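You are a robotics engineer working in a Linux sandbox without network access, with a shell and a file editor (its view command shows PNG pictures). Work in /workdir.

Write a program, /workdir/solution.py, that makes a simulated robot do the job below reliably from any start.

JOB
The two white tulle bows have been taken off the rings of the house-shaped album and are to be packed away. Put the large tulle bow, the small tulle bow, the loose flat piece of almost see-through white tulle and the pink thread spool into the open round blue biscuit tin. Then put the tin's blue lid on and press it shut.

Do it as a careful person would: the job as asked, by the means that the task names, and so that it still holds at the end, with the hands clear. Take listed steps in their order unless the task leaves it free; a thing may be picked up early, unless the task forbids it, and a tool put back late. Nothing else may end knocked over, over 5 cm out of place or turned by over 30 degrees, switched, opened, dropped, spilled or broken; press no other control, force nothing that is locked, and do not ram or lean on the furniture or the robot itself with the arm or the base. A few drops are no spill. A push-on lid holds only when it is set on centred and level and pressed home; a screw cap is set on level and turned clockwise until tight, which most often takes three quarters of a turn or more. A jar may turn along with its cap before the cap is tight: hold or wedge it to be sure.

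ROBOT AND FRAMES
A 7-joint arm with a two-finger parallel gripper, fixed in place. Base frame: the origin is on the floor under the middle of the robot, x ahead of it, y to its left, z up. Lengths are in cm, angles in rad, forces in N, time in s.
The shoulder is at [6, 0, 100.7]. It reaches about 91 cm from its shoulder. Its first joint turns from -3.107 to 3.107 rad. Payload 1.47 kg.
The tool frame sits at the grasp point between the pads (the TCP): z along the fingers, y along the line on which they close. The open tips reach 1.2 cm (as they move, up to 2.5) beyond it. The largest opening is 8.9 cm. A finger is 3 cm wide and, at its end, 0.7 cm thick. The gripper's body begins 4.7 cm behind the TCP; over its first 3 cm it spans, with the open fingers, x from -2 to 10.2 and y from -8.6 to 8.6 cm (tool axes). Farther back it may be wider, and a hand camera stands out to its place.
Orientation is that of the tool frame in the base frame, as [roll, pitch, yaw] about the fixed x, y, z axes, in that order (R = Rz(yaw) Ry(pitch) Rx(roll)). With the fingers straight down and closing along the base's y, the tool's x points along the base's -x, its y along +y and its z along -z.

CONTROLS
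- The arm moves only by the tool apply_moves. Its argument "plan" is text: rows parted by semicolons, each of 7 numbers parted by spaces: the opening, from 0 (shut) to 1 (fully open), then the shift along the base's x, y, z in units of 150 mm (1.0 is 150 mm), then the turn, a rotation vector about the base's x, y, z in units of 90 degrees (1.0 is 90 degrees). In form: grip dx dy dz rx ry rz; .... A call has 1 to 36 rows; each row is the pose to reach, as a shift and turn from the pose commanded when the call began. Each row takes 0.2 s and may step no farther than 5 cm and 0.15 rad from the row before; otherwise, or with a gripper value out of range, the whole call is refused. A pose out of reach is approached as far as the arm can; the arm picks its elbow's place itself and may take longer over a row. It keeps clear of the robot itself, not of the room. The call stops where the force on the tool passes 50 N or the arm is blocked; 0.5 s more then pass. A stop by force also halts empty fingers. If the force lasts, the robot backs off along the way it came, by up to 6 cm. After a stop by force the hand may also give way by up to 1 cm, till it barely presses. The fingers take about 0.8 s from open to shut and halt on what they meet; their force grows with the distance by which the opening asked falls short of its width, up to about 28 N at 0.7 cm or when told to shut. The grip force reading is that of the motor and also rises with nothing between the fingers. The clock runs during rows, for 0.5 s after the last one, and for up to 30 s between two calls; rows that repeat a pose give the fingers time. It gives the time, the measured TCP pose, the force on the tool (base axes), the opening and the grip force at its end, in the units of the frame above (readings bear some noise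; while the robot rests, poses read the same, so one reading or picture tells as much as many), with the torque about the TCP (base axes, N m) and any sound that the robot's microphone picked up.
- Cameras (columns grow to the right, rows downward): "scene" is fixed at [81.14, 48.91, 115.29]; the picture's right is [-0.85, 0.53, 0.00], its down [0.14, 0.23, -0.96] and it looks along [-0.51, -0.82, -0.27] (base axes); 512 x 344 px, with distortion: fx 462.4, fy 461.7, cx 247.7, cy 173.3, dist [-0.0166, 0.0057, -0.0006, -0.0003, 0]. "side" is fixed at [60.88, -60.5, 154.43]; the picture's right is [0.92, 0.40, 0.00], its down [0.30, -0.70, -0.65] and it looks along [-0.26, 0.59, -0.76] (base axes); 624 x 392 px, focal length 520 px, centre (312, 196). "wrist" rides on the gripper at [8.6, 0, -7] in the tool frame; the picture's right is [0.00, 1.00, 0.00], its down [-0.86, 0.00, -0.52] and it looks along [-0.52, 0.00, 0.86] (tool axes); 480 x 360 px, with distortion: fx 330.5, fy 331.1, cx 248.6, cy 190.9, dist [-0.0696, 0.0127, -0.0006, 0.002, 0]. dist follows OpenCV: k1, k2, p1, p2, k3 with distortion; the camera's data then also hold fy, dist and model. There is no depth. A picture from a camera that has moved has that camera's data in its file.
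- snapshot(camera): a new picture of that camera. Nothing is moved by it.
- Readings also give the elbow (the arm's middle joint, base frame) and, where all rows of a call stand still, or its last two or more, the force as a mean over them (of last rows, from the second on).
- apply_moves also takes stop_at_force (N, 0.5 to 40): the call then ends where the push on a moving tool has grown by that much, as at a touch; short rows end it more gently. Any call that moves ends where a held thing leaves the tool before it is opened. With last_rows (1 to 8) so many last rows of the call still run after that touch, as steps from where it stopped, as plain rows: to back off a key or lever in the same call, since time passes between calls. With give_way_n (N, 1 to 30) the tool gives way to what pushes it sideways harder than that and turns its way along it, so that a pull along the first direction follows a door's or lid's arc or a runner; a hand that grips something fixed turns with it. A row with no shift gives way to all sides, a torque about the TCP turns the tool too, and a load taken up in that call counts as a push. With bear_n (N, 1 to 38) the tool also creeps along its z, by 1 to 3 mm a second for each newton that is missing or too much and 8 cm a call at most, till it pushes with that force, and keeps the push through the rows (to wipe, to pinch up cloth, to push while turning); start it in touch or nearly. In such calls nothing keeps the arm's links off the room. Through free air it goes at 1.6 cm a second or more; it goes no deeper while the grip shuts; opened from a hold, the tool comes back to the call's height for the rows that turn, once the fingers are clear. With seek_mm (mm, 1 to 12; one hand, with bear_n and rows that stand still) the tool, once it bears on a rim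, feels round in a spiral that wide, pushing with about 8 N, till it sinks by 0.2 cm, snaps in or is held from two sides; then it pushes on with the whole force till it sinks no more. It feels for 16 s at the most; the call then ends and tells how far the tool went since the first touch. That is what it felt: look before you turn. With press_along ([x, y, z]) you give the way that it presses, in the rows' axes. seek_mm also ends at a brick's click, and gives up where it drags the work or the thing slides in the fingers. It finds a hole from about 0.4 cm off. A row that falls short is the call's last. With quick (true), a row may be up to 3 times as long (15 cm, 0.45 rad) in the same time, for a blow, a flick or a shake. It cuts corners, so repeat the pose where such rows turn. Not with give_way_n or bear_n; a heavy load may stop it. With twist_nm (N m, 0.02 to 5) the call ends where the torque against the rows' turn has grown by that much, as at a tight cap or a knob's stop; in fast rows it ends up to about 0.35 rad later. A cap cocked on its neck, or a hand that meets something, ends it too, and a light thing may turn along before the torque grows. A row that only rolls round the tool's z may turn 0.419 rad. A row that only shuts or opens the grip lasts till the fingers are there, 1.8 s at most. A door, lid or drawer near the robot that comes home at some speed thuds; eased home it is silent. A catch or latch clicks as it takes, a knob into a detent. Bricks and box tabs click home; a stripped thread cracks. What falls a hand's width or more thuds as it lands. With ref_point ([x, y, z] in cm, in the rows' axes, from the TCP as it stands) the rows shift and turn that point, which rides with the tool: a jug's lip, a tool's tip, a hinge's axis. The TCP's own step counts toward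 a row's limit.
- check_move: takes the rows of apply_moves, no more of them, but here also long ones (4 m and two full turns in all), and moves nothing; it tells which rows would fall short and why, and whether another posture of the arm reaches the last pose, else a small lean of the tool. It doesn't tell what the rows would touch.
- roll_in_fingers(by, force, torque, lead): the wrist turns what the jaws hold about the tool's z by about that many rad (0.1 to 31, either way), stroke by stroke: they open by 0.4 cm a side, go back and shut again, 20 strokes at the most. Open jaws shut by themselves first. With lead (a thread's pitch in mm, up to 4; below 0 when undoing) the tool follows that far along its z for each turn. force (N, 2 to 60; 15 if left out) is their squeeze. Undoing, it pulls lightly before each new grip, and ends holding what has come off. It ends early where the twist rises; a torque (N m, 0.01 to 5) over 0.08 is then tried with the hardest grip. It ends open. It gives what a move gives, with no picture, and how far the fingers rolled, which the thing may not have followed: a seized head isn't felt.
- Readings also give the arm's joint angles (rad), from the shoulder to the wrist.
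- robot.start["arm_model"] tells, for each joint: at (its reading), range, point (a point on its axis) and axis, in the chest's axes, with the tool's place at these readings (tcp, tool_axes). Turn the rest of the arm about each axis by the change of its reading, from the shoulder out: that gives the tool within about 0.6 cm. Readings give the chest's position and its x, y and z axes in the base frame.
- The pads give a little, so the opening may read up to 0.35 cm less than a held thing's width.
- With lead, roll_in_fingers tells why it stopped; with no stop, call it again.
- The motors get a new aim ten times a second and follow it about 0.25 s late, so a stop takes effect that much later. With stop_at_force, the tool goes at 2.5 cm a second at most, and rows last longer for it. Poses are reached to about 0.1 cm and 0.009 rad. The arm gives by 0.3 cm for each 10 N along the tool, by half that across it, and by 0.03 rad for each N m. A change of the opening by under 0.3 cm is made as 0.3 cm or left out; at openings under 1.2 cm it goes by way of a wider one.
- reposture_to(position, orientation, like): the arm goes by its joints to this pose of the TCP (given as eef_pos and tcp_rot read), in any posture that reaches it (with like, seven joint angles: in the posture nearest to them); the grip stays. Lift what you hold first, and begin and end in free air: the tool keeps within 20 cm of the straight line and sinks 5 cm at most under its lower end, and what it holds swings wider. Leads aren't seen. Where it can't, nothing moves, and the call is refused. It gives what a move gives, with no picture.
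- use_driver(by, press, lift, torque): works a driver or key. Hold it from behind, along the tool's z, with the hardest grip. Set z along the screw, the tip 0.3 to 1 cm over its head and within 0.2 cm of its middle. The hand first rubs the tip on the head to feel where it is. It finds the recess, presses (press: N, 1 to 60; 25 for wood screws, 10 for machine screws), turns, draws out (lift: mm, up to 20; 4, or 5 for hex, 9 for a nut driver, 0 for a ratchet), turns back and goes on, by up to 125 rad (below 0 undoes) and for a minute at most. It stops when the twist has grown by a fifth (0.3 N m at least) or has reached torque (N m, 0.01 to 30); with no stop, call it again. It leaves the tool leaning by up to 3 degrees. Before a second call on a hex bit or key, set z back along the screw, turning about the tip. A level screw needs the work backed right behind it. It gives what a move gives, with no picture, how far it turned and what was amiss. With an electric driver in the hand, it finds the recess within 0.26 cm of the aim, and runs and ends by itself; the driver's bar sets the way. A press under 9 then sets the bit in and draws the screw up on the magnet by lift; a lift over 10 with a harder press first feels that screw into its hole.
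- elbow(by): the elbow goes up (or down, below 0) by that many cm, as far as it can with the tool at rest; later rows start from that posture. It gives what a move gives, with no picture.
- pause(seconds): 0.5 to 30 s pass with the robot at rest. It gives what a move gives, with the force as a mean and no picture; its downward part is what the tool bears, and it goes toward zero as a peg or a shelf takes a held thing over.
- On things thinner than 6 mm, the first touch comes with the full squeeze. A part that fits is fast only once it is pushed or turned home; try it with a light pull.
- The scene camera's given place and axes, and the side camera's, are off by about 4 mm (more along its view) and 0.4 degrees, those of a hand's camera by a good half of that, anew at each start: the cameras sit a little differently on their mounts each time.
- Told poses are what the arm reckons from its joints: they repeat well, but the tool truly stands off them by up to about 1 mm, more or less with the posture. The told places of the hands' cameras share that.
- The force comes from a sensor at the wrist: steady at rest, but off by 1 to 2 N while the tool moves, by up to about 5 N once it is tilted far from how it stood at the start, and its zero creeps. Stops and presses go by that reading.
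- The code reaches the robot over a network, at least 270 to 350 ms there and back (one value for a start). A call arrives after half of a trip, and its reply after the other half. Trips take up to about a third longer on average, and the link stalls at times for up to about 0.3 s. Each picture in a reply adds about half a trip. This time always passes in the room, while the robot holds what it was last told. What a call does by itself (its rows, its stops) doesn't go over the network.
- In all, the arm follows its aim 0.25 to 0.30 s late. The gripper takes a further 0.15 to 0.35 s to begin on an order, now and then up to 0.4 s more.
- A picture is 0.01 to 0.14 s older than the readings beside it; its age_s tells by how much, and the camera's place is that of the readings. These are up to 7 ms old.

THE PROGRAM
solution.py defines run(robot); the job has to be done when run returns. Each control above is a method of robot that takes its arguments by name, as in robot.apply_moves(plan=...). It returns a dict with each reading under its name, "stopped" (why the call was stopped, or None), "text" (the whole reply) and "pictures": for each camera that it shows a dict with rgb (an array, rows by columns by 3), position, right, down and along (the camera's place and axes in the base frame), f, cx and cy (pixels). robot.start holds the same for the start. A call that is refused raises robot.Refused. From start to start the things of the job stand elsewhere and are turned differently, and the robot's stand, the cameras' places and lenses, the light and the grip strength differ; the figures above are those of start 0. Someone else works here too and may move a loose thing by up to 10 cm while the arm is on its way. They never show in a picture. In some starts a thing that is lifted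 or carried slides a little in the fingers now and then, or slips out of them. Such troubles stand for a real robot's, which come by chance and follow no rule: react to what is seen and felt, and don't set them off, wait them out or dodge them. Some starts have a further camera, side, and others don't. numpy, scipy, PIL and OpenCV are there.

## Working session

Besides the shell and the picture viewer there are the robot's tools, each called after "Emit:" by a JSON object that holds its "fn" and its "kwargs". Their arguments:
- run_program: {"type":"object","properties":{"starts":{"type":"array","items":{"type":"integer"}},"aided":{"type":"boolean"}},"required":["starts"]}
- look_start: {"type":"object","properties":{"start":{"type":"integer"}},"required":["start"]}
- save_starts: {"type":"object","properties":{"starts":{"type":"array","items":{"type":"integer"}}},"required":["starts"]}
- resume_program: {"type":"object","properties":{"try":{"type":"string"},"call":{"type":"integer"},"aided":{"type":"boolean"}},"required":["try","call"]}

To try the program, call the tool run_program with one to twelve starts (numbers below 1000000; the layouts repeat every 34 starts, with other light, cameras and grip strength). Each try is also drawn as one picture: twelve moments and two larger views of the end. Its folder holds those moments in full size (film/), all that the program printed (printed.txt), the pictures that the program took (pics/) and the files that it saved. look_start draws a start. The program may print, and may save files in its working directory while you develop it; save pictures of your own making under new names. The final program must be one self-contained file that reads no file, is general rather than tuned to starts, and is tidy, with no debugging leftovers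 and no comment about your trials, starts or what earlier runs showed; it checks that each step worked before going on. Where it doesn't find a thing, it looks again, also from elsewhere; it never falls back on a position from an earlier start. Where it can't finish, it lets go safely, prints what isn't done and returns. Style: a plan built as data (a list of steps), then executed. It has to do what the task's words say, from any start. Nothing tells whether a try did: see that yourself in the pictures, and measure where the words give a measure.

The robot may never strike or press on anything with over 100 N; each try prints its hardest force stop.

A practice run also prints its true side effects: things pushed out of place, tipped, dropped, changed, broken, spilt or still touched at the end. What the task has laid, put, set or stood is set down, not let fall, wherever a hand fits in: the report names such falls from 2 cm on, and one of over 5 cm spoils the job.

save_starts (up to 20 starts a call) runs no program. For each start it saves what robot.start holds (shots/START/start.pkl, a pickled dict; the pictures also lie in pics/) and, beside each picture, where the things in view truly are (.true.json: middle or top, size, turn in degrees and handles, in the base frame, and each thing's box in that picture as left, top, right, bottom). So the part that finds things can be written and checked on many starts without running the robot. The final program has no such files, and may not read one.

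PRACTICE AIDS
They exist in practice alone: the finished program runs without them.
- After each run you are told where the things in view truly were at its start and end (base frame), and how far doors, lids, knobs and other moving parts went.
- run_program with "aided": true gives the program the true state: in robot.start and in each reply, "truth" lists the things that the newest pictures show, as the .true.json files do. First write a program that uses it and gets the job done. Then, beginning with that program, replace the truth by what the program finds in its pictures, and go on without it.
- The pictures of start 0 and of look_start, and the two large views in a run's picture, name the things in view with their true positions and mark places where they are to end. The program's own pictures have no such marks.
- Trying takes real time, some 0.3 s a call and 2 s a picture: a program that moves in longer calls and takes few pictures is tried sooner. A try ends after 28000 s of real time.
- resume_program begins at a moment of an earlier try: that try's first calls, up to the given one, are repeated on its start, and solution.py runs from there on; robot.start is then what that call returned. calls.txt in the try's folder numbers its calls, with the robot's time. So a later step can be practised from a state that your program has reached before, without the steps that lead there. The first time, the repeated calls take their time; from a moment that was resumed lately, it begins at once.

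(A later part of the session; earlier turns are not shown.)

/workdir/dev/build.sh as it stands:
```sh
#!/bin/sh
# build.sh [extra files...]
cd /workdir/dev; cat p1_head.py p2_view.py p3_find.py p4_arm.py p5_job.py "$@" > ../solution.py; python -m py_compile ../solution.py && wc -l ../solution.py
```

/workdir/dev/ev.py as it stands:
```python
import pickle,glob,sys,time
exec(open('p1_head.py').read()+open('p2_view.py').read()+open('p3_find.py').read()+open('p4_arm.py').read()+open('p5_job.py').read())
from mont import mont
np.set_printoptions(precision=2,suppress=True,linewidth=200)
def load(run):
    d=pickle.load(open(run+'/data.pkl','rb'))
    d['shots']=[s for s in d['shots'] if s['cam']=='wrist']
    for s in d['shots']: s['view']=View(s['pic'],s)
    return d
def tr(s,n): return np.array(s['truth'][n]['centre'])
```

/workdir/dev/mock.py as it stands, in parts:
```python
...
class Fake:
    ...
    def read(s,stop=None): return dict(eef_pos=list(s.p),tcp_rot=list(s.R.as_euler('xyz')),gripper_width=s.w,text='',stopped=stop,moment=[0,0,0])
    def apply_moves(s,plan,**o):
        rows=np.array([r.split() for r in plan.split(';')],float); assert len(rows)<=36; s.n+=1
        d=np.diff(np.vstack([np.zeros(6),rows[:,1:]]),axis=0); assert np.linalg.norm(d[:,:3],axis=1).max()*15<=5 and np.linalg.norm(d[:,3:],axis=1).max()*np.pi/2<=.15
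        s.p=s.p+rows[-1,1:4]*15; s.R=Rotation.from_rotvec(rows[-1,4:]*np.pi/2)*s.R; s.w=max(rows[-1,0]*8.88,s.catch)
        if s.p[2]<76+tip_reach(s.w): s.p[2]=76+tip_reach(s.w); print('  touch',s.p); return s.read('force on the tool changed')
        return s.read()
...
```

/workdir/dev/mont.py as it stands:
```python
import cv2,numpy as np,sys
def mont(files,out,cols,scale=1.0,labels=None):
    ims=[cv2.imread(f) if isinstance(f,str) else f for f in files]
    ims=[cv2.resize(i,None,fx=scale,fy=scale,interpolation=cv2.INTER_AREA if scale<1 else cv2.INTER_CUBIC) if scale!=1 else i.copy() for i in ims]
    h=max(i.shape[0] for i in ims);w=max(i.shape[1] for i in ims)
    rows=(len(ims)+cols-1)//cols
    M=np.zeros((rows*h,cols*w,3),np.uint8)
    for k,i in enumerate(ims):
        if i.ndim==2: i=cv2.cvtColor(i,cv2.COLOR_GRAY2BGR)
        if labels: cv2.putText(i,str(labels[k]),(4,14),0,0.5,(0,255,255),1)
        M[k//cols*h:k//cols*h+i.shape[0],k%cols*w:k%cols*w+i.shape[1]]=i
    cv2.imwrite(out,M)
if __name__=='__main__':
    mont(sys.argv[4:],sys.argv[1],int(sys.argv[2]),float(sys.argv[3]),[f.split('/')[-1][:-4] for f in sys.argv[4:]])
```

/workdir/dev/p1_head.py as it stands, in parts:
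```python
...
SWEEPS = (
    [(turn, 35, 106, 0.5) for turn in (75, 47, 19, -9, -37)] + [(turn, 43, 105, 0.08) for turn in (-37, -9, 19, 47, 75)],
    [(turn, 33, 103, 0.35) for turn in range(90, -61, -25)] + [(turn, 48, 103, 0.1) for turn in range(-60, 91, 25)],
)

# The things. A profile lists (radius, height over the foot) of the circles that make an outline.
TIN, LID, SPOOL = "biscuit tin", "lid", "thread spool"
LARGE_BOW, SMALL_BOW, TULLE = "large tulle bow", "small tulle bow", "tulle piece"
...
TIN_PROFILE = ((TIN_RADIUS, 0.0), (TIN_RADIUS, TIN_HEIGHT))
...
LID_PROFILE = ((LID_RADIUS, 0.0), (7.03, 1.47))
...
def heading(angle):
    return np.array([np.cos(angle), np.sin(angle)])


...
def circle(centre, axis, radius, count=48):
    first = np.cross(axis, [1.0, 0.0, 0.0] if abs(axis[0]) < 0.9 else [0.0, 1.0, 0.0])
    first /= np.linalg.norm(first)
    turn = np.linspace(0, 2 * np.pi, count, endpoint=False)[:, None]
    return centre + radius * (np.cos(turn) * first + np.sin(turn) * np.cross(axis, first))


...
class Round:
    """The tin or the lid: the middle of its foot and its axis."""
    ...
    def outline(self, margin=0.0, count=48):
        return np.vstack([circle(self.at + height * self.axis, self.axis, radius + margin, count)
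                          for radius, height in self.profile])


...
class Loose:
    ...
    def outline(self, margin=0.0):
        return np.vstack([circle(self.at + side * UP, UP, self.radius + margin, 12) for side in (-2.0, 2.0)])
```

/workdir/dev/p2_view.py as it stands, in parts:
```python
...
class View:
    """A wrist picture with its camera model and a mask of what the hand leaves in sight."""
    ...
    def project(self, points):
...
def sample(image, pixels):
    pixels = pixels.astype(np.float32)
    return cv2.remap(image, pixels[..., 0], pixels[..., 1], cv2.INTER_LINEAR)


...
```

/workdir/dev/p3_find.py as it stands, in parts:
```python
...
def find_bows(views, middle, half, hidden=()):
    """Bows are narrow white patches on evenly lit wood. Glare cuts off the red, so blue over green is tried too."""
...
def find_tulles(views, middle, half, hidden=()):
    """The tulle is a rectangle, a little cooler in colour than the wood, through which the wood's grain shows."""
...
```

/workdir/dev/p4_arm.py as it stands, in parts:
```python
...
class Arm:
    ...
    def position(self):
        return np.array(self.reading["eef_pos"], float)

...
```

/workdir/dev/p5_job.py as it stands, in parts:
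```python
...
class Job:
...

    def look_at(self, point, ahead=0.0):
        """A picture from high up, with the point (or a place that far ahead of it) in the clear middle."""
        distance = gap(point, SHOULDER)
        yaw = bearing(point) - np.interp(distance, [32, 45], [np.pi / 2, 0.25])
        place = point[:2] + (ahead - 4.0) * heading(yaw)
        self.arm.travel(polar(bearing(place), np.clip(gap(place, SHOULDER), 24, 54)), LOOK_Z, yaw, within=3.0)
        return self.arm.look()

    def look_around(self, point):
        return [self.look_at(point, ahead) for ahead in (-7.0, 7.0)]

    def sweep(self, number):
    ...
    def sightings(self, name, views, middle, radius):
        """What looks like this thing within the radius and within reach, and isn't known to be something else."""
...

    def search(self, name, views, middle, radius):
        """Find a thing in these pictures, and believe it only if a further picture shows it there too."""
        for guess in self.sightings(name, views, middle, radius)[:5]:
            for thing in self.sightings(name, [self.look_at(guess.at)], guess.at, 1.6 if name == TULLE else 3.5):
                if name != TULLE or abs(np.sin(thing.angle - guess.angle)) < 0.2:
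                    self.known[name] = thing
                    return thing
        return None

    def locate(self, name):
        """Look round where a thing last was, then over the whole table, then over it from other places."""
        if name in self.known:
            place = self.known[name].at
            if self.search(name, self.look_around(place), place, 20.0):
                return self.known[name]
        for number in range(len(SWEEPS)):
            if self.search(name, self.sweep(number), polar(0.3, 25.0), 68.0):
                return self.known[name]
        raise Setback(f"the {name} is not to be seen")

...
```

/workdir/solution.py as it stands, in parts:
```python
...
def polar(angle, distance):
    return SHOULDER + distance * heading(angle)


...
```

```bash
cd /workdir/dev; cat > pv.py <<'E'
from ev import *
import json
from PIL import Image
def views(run,opening=8.88):
    out={}
    for f in sorted(glob.glob(run+'/pics/*_wrist.json')):
        j=json.load(open(f)); j['rgb']=np.array(Image.open(f[:-4]+'png').convert('RGB'))
        A=np.array([j['right'],j['down'],j['along']]); C=np.array([[0,1,0],[-.86,0,-.52],[-.52,0,.86]])
        R=Rotation.from_matrix(A.T@np.linalg.inv(C.T))
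        n=int(f.split('/')[-1][:3])
        out[n]=View(j,dict(tcp_rot=R.as_euler('xyz'),gripper_width=opening,eef_pos=np.array(j['position'])-R.apply([8.6,0,-7])))
    return out
E
cat > t10.py <<'E'
from pv import *
V=views('/workdir/runs/015_start102')
p=np.array([67.1,-19.2,77.2])
ims=[];lab=[]
for n,v in V.items():
    if n>150: break
    px=v.project(p); vis=sample(v.free,px[None,None])[0,0]
    b=find_bows([v],p,10.0)
    print(n,v.position.round(0),px.round(0),vis,[(x.at.round(1),round(x.length,1),round(x.score,2)) for x in b]) if vis>0 else None
    if vis>0 and len(ims)<12:
        im=v.rgb[...,::-1].astype(np.uint8).copy(); cv2.circle(im,tuple(px.astype(int)),45,(0,255,0),1); ims.append(im); lab.append(n)
mont(ims,'m.png',4,0.8,lab)
E
python t10.py
```

```text
0 [ 32.  -3. 111.] [134. 279.] 0.25 [(array([83.4, -5.1, 77.2]), np.float64(7.3), np.float32(7.72)), (array([ 67.2, -17.7,  77.2]), np.float64(6.9), np.float32(3.1)), (array([ 52.3, -27.7,  77.2]), np.float64(10.6), np.float32(2.82))]
18 [ 35. -20. 113.] [450. 204.] 1.0 [(array([ 67.2, -19.6,  77.2]), np.float64(8.4), np.float32(2.45))]
20 [ 41.  -4. 113.] [221. 269.] 1.0 [(array([ 53.5, -26.1,  77.2]), np.float64(7.2), np.float32(2.33))]
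31 [ 38.   1. 109.] [356. 275.] 1.0 [(array([ 66.1, -20.3,  77.2]), np.float64(7.4), np.float32(1.63)), (array([ 53.6, -26.4,  77.2]), np.float64(7.2), np.float32(1.63))]
33 [ 50.   2. 109.] [114. 211.] 1.0 [(array([ 67.1, -19.4,  77.2]), np.float64(7.5), np.float32(4.28))]
42 [ 50. -11. 109.] [269. 185.] 1.0 [(array([ 53.7, -26.3,  77.2]), np.float64(7.0), np.float32(3.23))]
44 [ 44. -18. 109.] [378. 181.] 1.0 [(array([ 67.1, -19.8,  77.2]), np.float64(8.0), np.float32(3.23)), (array([ 52.4, -27.5,  77.2]), np.float64(10.0), np.float32(1.81))]
80 [ 34.   7. 109.] [347. 308.] 1.0 [(array([ 66.3, -20. ,  77.2]), np.float64(7.8), np.float32(2.84))]
82 [ 42.  -5. 109.] [369. 231.] 1.0 []
110 [ 35. -20. 113.] [451. 204.] 1.0 [(array([ 67.2, -19.7,  77.2]), np.float64(8.5), np.float32(3.72))]
113 [ 41.  -4. 113.] [219. 271.] 1.0 []
122 [ 50. -11. 109.] [270. 185.] 1.0 []
144 [ 40. -22. 111.] [441. 188.] 1.0 [(array([ 67. , -19.8,  77.2]), np.float64(8.4), np.float32(3.46))]
146 [ 46.  -5. 111.] [215. 255.] 1.0 [(array([ 54.3, -35.7,  77.2]), np.float64(10.5), np.float32(1.79))]
```

View /workdir/dev/m.png

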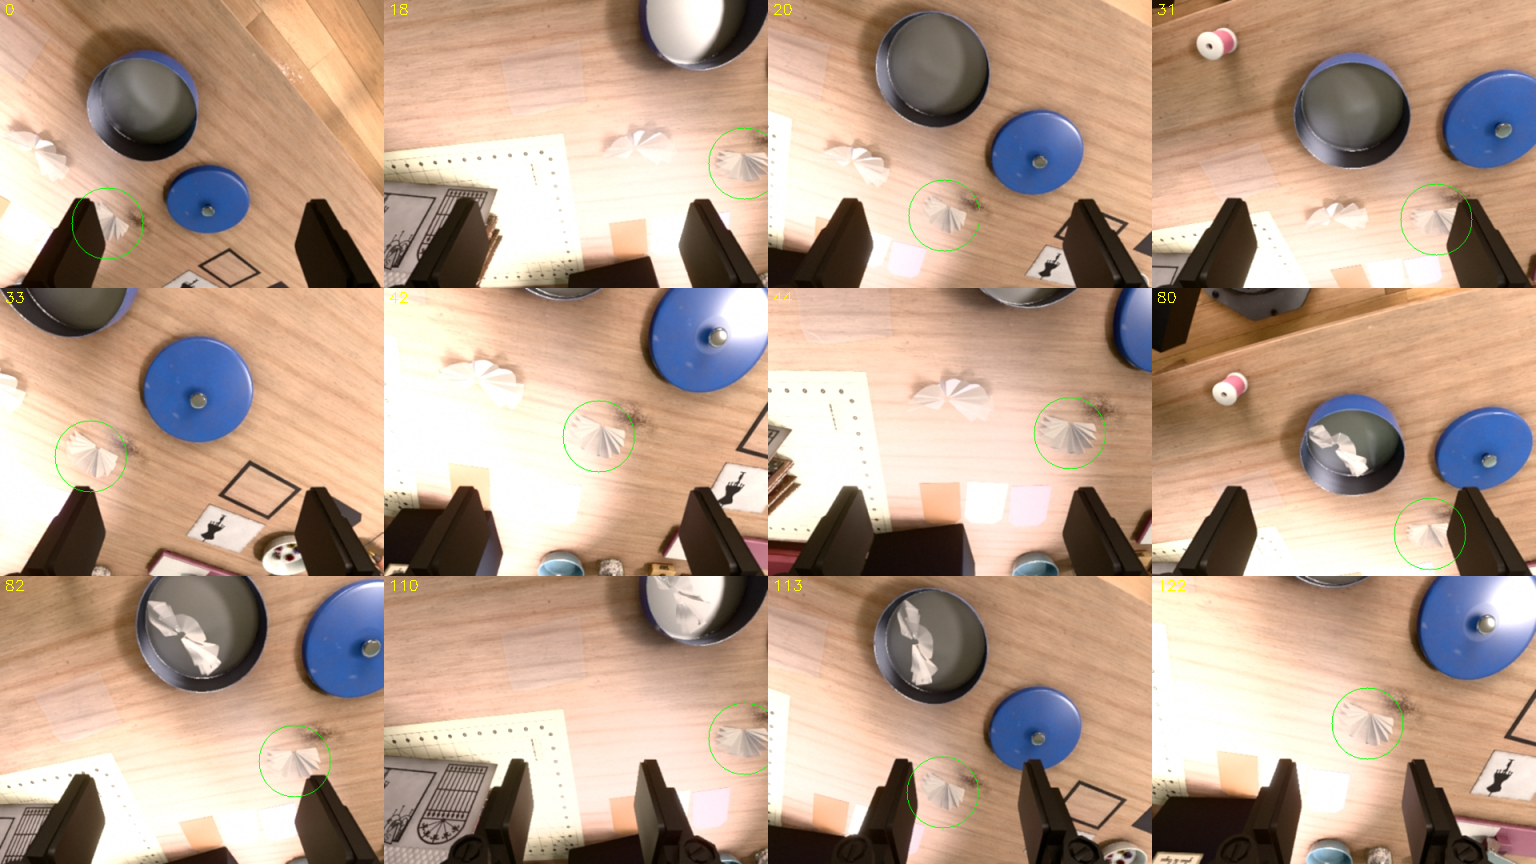

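```bash
cd /workdir/dev; sed -n 88,150p ../runs/015_start108/calls.txt | sed 's/apply_moves/mv/; s/ s / /' | tr '\n' ';'; echo; cat > t11.py <<'E'
from pv import *
V=views('/workdir/runs/015_start108')
ns=[n for n in V if 95<n<150][:8]
ims=[V[n].rgb[...,::-1].astype(np.uint8) for n in ns]; lab=[f'108:{n}' for n in ns]
V=views('/workdir/runs/015_start105')
print(list(V))
tin=np.array([31.7,18.4,76])
for n in V:
    if 88<n<115:
        t=[x for x in find_tulles([V[n]],tin,20.0,[Round(TIN_PROFILE,tin).outline(.3),Round(LID_PROFILE,np.array([45,38,76.])).outline(.3)])]
        print(n,V[n].position.round(0),[(x.at.round(1),round(x.angle,2)) for x in t])
        if t and len(ims)<12:
            im=V[n].rgb[...,::-1].astype(np.uint8).copy(); cv2.circle(im,tuple(V[n].project(t[0].at).astype(int)),70,(0,255,0),1); ims.append(im); lab.append(f'105:{n}')
mont(ims,'m.png',4,0.75,lab)
E
python t11.py
```

```text
88 178.3 mv;89 178.7 snapshot;90 181.4 mv;91 181.8 snapshot;92 186.1 mv;93 188.7 mv;94 189.1 snapshot;95 190.4 mv;96 192.8 mv;97 194.1 mv;98 194.4 snapshot;99 198.3 mv;100 200.0 mv;101 202.1 mv;102 204.1 mv;103 205.8 mv;104 207.4 mv;105 209.3 mv;106 210.9 reposture_to;107 213.4 mv;108 213.8 snapshot;109 215.6 mv;110 216.0 snapshot;111 219.5 mv;112 221.3 mv;113 221.7 snapshot;114 223.7 mv;115 226.2 mv;116 226.7 snapshot;117 228.7 mv;118 229.1 snapshot;119 230.8 mv;120 231.2 snapshot;121 234.2 mv;122 235.9 mv;123 236.3 snapshot;124 240.1 mv;125 242.4 mv;126 244.4 mv;127 246.5 mv;128 246.9 snapshot;129 248.3 mv;130 252.2 mv;131 253.7 mv;132 255.4 mv;133 257.1 mv;134 258.5 mv;135 258.8 snapshot;136 260.8 mv;137 261.1 snapshot;138 262.9 mv;139 264.3 mv;140 264.7 snapshot;141 267.4 mv;142 268.6 mv;143 268.9 snapshot;144 272.7 mv;145 274.9 mv;146 276.9 mv;147 278.0 mv;148 280.3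 mv;149 280.7 snapshot;150 282.5 mv;
[0, 4, 6, 8, 11, 14, 16, 19, 21, 24, 26, 29, 31, 34, 37, 39, 42, 46, 55, 64, 66, 70, 78, 87, 89, 93, 100, 109, 111, 113, 118, 120, 122, 126, 132, 140, 142, 145, 149, 156, 163, 176]
89 [ 28.  23. 109.] [(array([45.6, -0.4, 76.2]), np.float64(1.57))]
93 [37.  1. 95.] [(array([45.6, -0. , 76.2]), np.float64(1.57))]
100 [27. 26. 96.] []
109 [ 20.  35. 109.] []
111 [ 28.  23. 109.] []
113 [ 29.  17. 109.] [(array([31.4,  4.9, 76.2]), np.float64(1.57))]
```

View /workdir/dev/m.png

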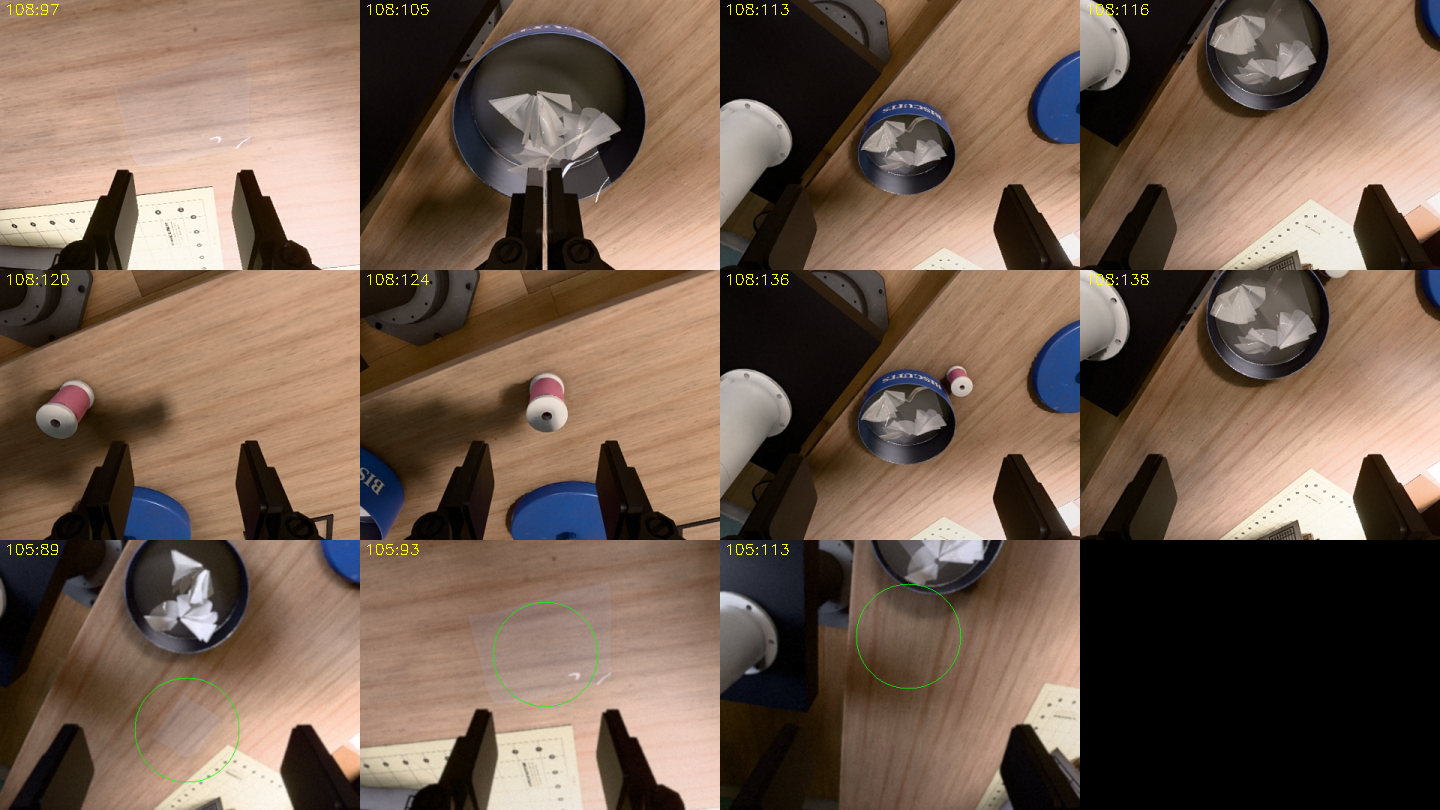

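```bash
cd /workdir/dev && cp ../solution.py sol_v1.py && python - <<'E'
s=open('p5_job.py').read()
def rep(a,b):
    global s
    assert s.count(a)==1,a
    s=s.replace(a,b)
rep('''    def look_at(self, point, ahead=0.0):
        """A picture from high up, with the point (or a place that far ahead of it) in the clear middle."""''',
'''    def look_at(self, point, ahead=0.0, aside=0.0):
        """A picture from high up, with the point (or a place that far ahead and aside of it) in the clear middle."""''')
rep("place = point[:2] + (ahead - 4.0) * heading(yaw)\n","place = point[:2] + (ahead - 4.0) * heading(yaw) + aside * heading(yaw + np.pi / 2)\n")
rep('''    def look_around(self, point):
        return [self.look_at(point, ahead) for ahead in (-7.0, 7.0)]''',
'''    def look_around(self, point, aside=0.0):
        return [self.look_at(point, ahead, aside) for ahead in (-7.0, 7.0)]''')
rep("def search(self, name, views, middle, radius):","def search(self, name, views, middle, radius, aside=0.0):")
rep('''            for thing in self.sightings(name, [self.look_at(guess.at)], guess.at, 1.6 if name == TULLE else 3.5):
''','''            view = self.look_at(guess.at, aside=aside)
            for thing in self.sightings(name, [view], guess.at, 1.6 if name == TULLE else 3.5):
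''')
rep('''        """Look round where a thing last was, then over the whole table, then over it from other places."""
        if name in self.known:
            place = self.known[name].at
            if self.search(name, self.look_around(place), place, 20.0):
                return self.known[name]
        for number in range(len(SWEEPS)):
            if self.search(name, self.sweep(number), polar(0.3, 25.0), 68.0):
                return self.known[name]
''','''        """Look round where a thing last was, then over the whole table, from one vantage after another."""
        if name in self.known:
            place = self.known[name].at
            for aside in VANTAGES:
                if self.search(name, self.look_around(place, aside), place, 20.0, aside):
                    return self.known[name]
        for aside in VANTAGES:
            for number in range(len(SWEEPS)):
                if self.search(name, self.sweep(number), polar(0.3, 25.0), 68.0, aside):
                    return self.known[name]
''')
open('p5_job.py','w').write(s)
s=open('p1_head.py').read()
rep('''# The things. A profile''','''# Sideways shifts of the camera for further looks: glare and exposure change with its place.
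VANTAGES = (0.0, -10.0, 10.0)

# The things. A profile''')
open('p1_head.py','w').write(s)
E
./build.sh && python mock.py | tail -3
```

```text
1081 ../solution.py
  touch [50.18 12.   78.49]
[50, 12, 89.0] False large tulle bow 11
False
```

Emit:
{"fn": "run_program", "kwargs": {"starts": [102,136,170,204], "aided": false}}

```text
start 102: the program ran to its end; ended at 380 s after 222 calls; force stops 0; side effects: none; picture: runs/016_start102/film.png
truly, at the start (base frame, cm): tulle piece middle [35.5, -28.8, 76.3], its own corners [[36.0, -21.6, 76.0], [29.0, -29.9, 76.0], [34.8, -35.7, 76.0], [41.8, -27.5, 76.0]], 100% lying open; biscuit tin middle [44.6, -9.8, 78.5], turned 61.0 degrees; thread spool middle [27.3, -10.6, 78.1], turned -47.0 degrees; large tulle bow middle [51.9, -27.8, 77.2], its own corners [[49.2, -33.0, 77.7], [50.9, -25.6, 76.4], [56.3, -27.3, 77.3], [56.8, -24.7, 78.1]], 49% lying open; small tulle bow middle [67.1, -19.2, 76.7], its own corners [[69.8, -19.2, 79.1], [68.5, -20.8, 78.8], [66.5, -22.0, 78.4], [70.2, -17.9, 78.7]], 35% lying open; lid middle [62.2, -1.4, 77.7], turned -135.0 degrees
truly, at the end (base frame, cm): tulle piece middle [44.0, -9.8, 78.2], its own corners [[46.4, -4.4, 76.4], [42.5, -7.0, 81.1], [42.1, -14.8, 81.1], [48.6, -12.3, 77.1]], 67% lying open; biscuit tin middle [44.7, -9.8, 78.5], turned 61.0 degrees; thread spool middle [45.6, -6.6, 78.6], turned -36.0 degrees; large tulle bow middle [42.3, -13.2, 77.1], its own corners [[41.3, -12.9, 81.1], [44.0, -11.9, 76.4], [45.0, -15.4, 77.9], [46.4, -15.0, 78.9]], 39% lying open; small tulle bow middle [41.5, -6.7, 77.6], its own corners [[42.4, -7.5, 80.7], [41.6, -5.8, 80.8], [39.7, -6.7, 80.1], [42.6, -9.8, 76.5]], 22% lying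 open; lid middle [44.7, -9.8, 81.3], turned -148.0 degrees
truly, parts that move: large tulle bow knot turns from 0 (shut) to 188 (open) degrees: 0 at the start, 0 to 0 on the way, 0 at the end; album cover turns from 0 (shut) to 255 (open) degrees: 24.8 at the start, 24.8 to 24.8 on the way, 24.8 at the end; striped album page turns from 0 (shut) to 255 (open) degrees: 9.2 at the start, 9.2 to 9.2 on the way, 9.2 at the end; flowered album page turns from 0 (shut) to 255 (open) degrees: 9.6 at the start, 9.6 to 9.6 on the way, 9.6 at the end; dotted album page turns from 0 (shut) to 255 (open) degrees: 2.8 at the start, 2.8 to 2.8 on the way, 2.8 at the end; desk lamp head turns from 0 (shut) to 50 (open) degrees: 0 at the start, 0 to 0 on the way, 0 at the end
Done: both bows, the tulle and the spool are in the tin, and its lid is pressed shut.

start 136: the program ran to its end; ended at 242 s after 136 calls; force stops 0; side effects: none; picture: runs/016_start136/film.png
truly, at the start (base frame, cm): tulle piece middle [35.5, -28.8, 76.3], its own corners [[36.0, -21.6, 76.0], [29.0, -29.9, 76.0], [34.8, -35.7, 76.0], [41.8, -27.5, 76.0]], 100% lying open; biscuit tin middle [44.6, -9.8, 78.5], turned 61.0 degrees; thread spool middle [27.3, -10.6, 78.1], turned -47.0 degrees; large tulle bow middle [51.9, -27.8, 77.2], its own corners [[49.2, -33.0, 77.7], [50.9, -25.6, 76.4], [56.3, -27.3, 77.3], [56.8, -24.7, 78.1]], 49% lying open; small tulle bow middle [67.1, -19.2, 76.7], its own corners [[69.8, -19.2, 79.1], [68.5, -20.8, 78.8], [66.5, -22.0, 78.4], [70.2, -17.9, 78.7]], 35% lying open; lid middle [62.2, -1.4, 77.7], turned -135.0 degrees
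truly, at the end (base frame, cm): tulle piece middle [44.3, -8.9, 77.9], its own corners [[47.8, -4.1, 77.4], [39.9, -5.3, 78.5], [40.6, -13.4, 80.1], [49.1, -11.9, 78.2]], 85% lying open; biscuit tin middle [44.6, -9.8, 78.5], turned 61.0 degrees; thread spool middle [45.6, -6.6, 78.6], turned -37.0 degrees; large tulle bow middle [41.5, -13.7, 78.5], its own corners [[40.2, -9.8, 81.0], [42.6, -12.6, 77.6], [44.4, -14.6, 80.3], [46.3, -14.3, 78.7]], 35% lying open; small tulle bow middle [40.2, -8.4, 77.3], its own corners [[43.2, -7.4, 77.1], [42.8, -8.2, 77.5], [42.5, -9.4, 77.6], [43.2, -7.7, 76.9]], 24% lying open; lid middle [44.6, -9.8, 81.2], turned -149.0 degrees
truly, parts that move: large tulle bow knot turns from 0 (shut) to 188 (open) degrees: 0 at the start, 0 to 0 on the way, 0 at the end; album cover turns from 0 (shut) to 255 (open) degrees: 24.8 at the start, 24.8 to 24.8 on the way, 24.8 at the end; striped album page turns from 0 (shut) to 255 (open) degrees: 9.2 at the start, 9.2 to 9.2 on the way, 9.2 at the end; flowered album page turns from 0 (shut) to 255 (open) degrees: 9.6 at the start, 9.6 to 9.6 on the way, 9.6 at the end; dotted album page turns from 0 (shut) to 255 (open) degrees: 2.8 at the start, 2.8 to 2.8 on the way, 2.8 at the end; desk lamp head turns from 0 (shut) to 50 (open) degrees: 0 at the start, 0 to 0 on the way, 0 at the end; punch lever turns from 0 (shut) to 32 (open) degrees: -0 at the start, -0 to -0 on the way, -0 at the end
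Done: both bows, the tulle and the spool are in the tin, and its lid is pressed shut.

start 170: the program ran to its end; ended at 260 s after 137 calls; force stops 0; side effects: none; picture: runs/016_start170/film.png
truly, at the start (base frame, cm): tulle piece middle [35.5, -28.8, 76.3], its own corners [[36.0, -21.6, 76.0], [29.0, -29.9, 76.0], [34.8, -35.7, 76.0], [41.8, -27.5, 76.0]], 100% lying open; biscuit tin middle [44.6, -9.8, 78.5], turned 61.0 degrees; thread spool middle [27.3, -10.6, 78.1], turned -47.0 degrees; large tulle bow middle [51.9, -27.8, 77.2], its own corners [[49.2, -33.0, 77.7], [50.9, -25.6, 76.4], [56.3, -27.3, 77.3], [56.8, -24.7, 78.1]], 49% lying open; small tulle bow middle [67.1, -19.2, 76.7], its own corners [[69.8, -19.2, 79.1], [68.5, -20.8, 78.8], [66.5, -22.0, 78.4], [70.2, -17.9, 78.7]], 35% lying open; lid middle [62.2, -1.4, 77.7], turned -135.0 degrees
truly, at the end (base frame, cm): tulle piece middle [45.2, -10.5, 77.8], its own corners [[50.4, -7.2, 76.5], [41.6, -6.1, 76.5], [40.1, -13.4, 79.9], [49.1, -14.4, 79.1]], 82% lying open; biscuit tin middle [44.7, -9.8, 78.5], turned 61.0 degrees; thread spool middle [45.4, -6.6, 78.6], turned -36.0 degrees; large tulle bow middle [43.5, -14.5, 78.7], its own corners [[39.2, -11.7, 76.7], [44.4, -13.7, 77.3], [47.1, -15.5, 80.4], [48.6, -14.6, 80.5]], 27% lying open; small tulle bow middle [40.5, -9.5, 77.5], its own corners [[41.6, -12.2, 77.8], [42.4, -10.8, 79.6], [40.5, -10.7, 80.2], [41.1, -12.2, 77.2]], 19% lying open; lid middle [44.7, -9.8, 81.3], turned -149.0 degrees
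truly, parts that move: album cover turns from 0 (shut) to 255 (open) degrees: 24.8 at the start, 24.8 to 24.8 on the way, 24.8 at the end; striped album page turns from 0 (shut) to 255 (open) degrees: 9.2 at the start, 9.2 to 9.2 on the way, 9.2 at the end; flowered album page turns from 0 (shut) to 255 (open) degrees: 9.6 at the start, 9.6 to 9.6 on the way, 9.6 at the end; dotted album page turns from 0 (shut) to 255 (open) degrees: 2.8 at the start, 2.8 to 2.8 on the way, 2.8 at the end; striped photo flap turns from 0 (shut) to 165 (open) degrees: 0 at the start, 0 to 0 on the way, 0 at the end
Done: both bows, the tulle and the spool are in the tin, and its lid is pressed shut.

start 204: the program ran to its end; ended at 262 s after 139 calls; force stops 0; side effects: none; picture: runs/016_start204/film.png
truly, at the start (base frame, cm): tulle piece middle [35.5, -28.8, 76.3], its own corners [[36.0, -21.6, 76.0], [29.0, -29.9, 76.0], [34.8, -35.7, 76.0], [41.8, -27.5, 76.0]], 100% lying open; biscuit tin middle [44.6, -9.8, 78.5], turned 61.0 degrees; thread spool middle [27.3, -10.6, 78.1], turned -47.0 degrees; large tulle bow middle [51.9, -27.8, 77.2], its own corners [[49.2, -33.0, 77.7], [50.9, -25.6, 76.4], [56.3, -27.3, 77.3], [56.8, -24.7, 78.1]], 49% lying open; small tulle bow middle [67.1, -19.2, 76.7], its own corners [[69.8, -19.2, 79.1], [68.5, -20.8, 78.8], [66.5, -22.0, 78.4], [70.2, -17.9, 78.7]], 35% lying open; large tulle bow knot middle [37.0, -55.3, 95.4], turned to 0.0 degrees (shut 0.0, open 188.0); album cover middle [32.5, -56.5, 86.0], turned to 24.8 degrees (shut 0.0, open 255.0); striped album page middle [34.7, -58.7, 84.7], turned to 9.2 degrees (shut 0.0, open 255.0); flowered album page middle [34.7, -59.4, 85.0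], turned to 9.6 degrees (shut 0.0, open 255.0); dotted album page middle [35.8, -60.8, 85.0], turned to 2.8 degrees (shut 0.0, open 255.0); mini album middle [35.6, -60.8, 86.6], turned -135.0 degrees; card tag middle [64.9, -42.9, 76.1], turned -132.0 degrees; desk lamp head middle [80.3, -43.9, 114.1], turned to 0.0 degrees (shut 0.0, open 50.0); craft mat top [37.1, -61.9, 76.1], turned -135.0 degrees
truly, at the end (base frame, cm): tulle piece middle [45.5, -10.3, 77.9], its own corners [[48.1, -4.5, 76.9], [40.7, -8.7, 78.6], [44.6, -15.2, 81.1], [50.6, -11.9, 78.6]], 79% lying open; biscuit tin middle [44.7, -9.8, 78.5], turned 61.0 degrees; thread spool middle [45.6, -6.5, 78.6], turned -39.0 degrees; large tulle bow middle [43.8, -13.5, 77.0], its own corners [[42.2, -14.1, 81.1], [45.4, -11.8, 76.4], [47.2, -14.9, 78.0], [48.0, -14.1, 79.5]], 43% lying open; small tulle bow middle [40.5, -8.6, 78.4], its own corners [[41.7, -11.3, 77.7], [42.9, -10.5, 77.6], [42.3, -10.5, 79.9], [38.5, -10.7, 77.0]], 19% lying open; lid middle [44.7, -9.8, 81.3], turned -148.0 degrees
truly, parts that move: large tulle bow knot turns from 0 (shut) to 188 (open) degrees: 0 at the start, 0 to 0 on the way, 0 at the end; album cover turns from 0 (shut) to 255 (open) degrees: 24.8 at the start, 24.8 to 24.8 on the way, 24.8 at the end; striped album page turns from 0 (shut) to 255 (open) degrees: 9.2 at the start, 9.2 to 9.2 on the way, 9.2 at the end; flowered album page turns from 0 (shut) to 255 (open) degrees: 9.6 at the start, 9.6 to 9.6 on the way, 9.6 at the end; dotted album page turns from 0 (shut) to 255 (open) degrees: 2.8 at the start, 2.8 to 2.8 on the way, 2.8 at the end; desk lamp head turns from 0 (shut) to 50 (open) degrees: 0 at the start, 0 to 0 on the way,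 0 at the end; punch lever turns from 0 (shut) to 32 (open) degrees: -0 at the start, -0 to -0 on the way, -0 at the end
Done: both bows, the tulle and the spool are in the tin, and its lid is pressed shut.
```

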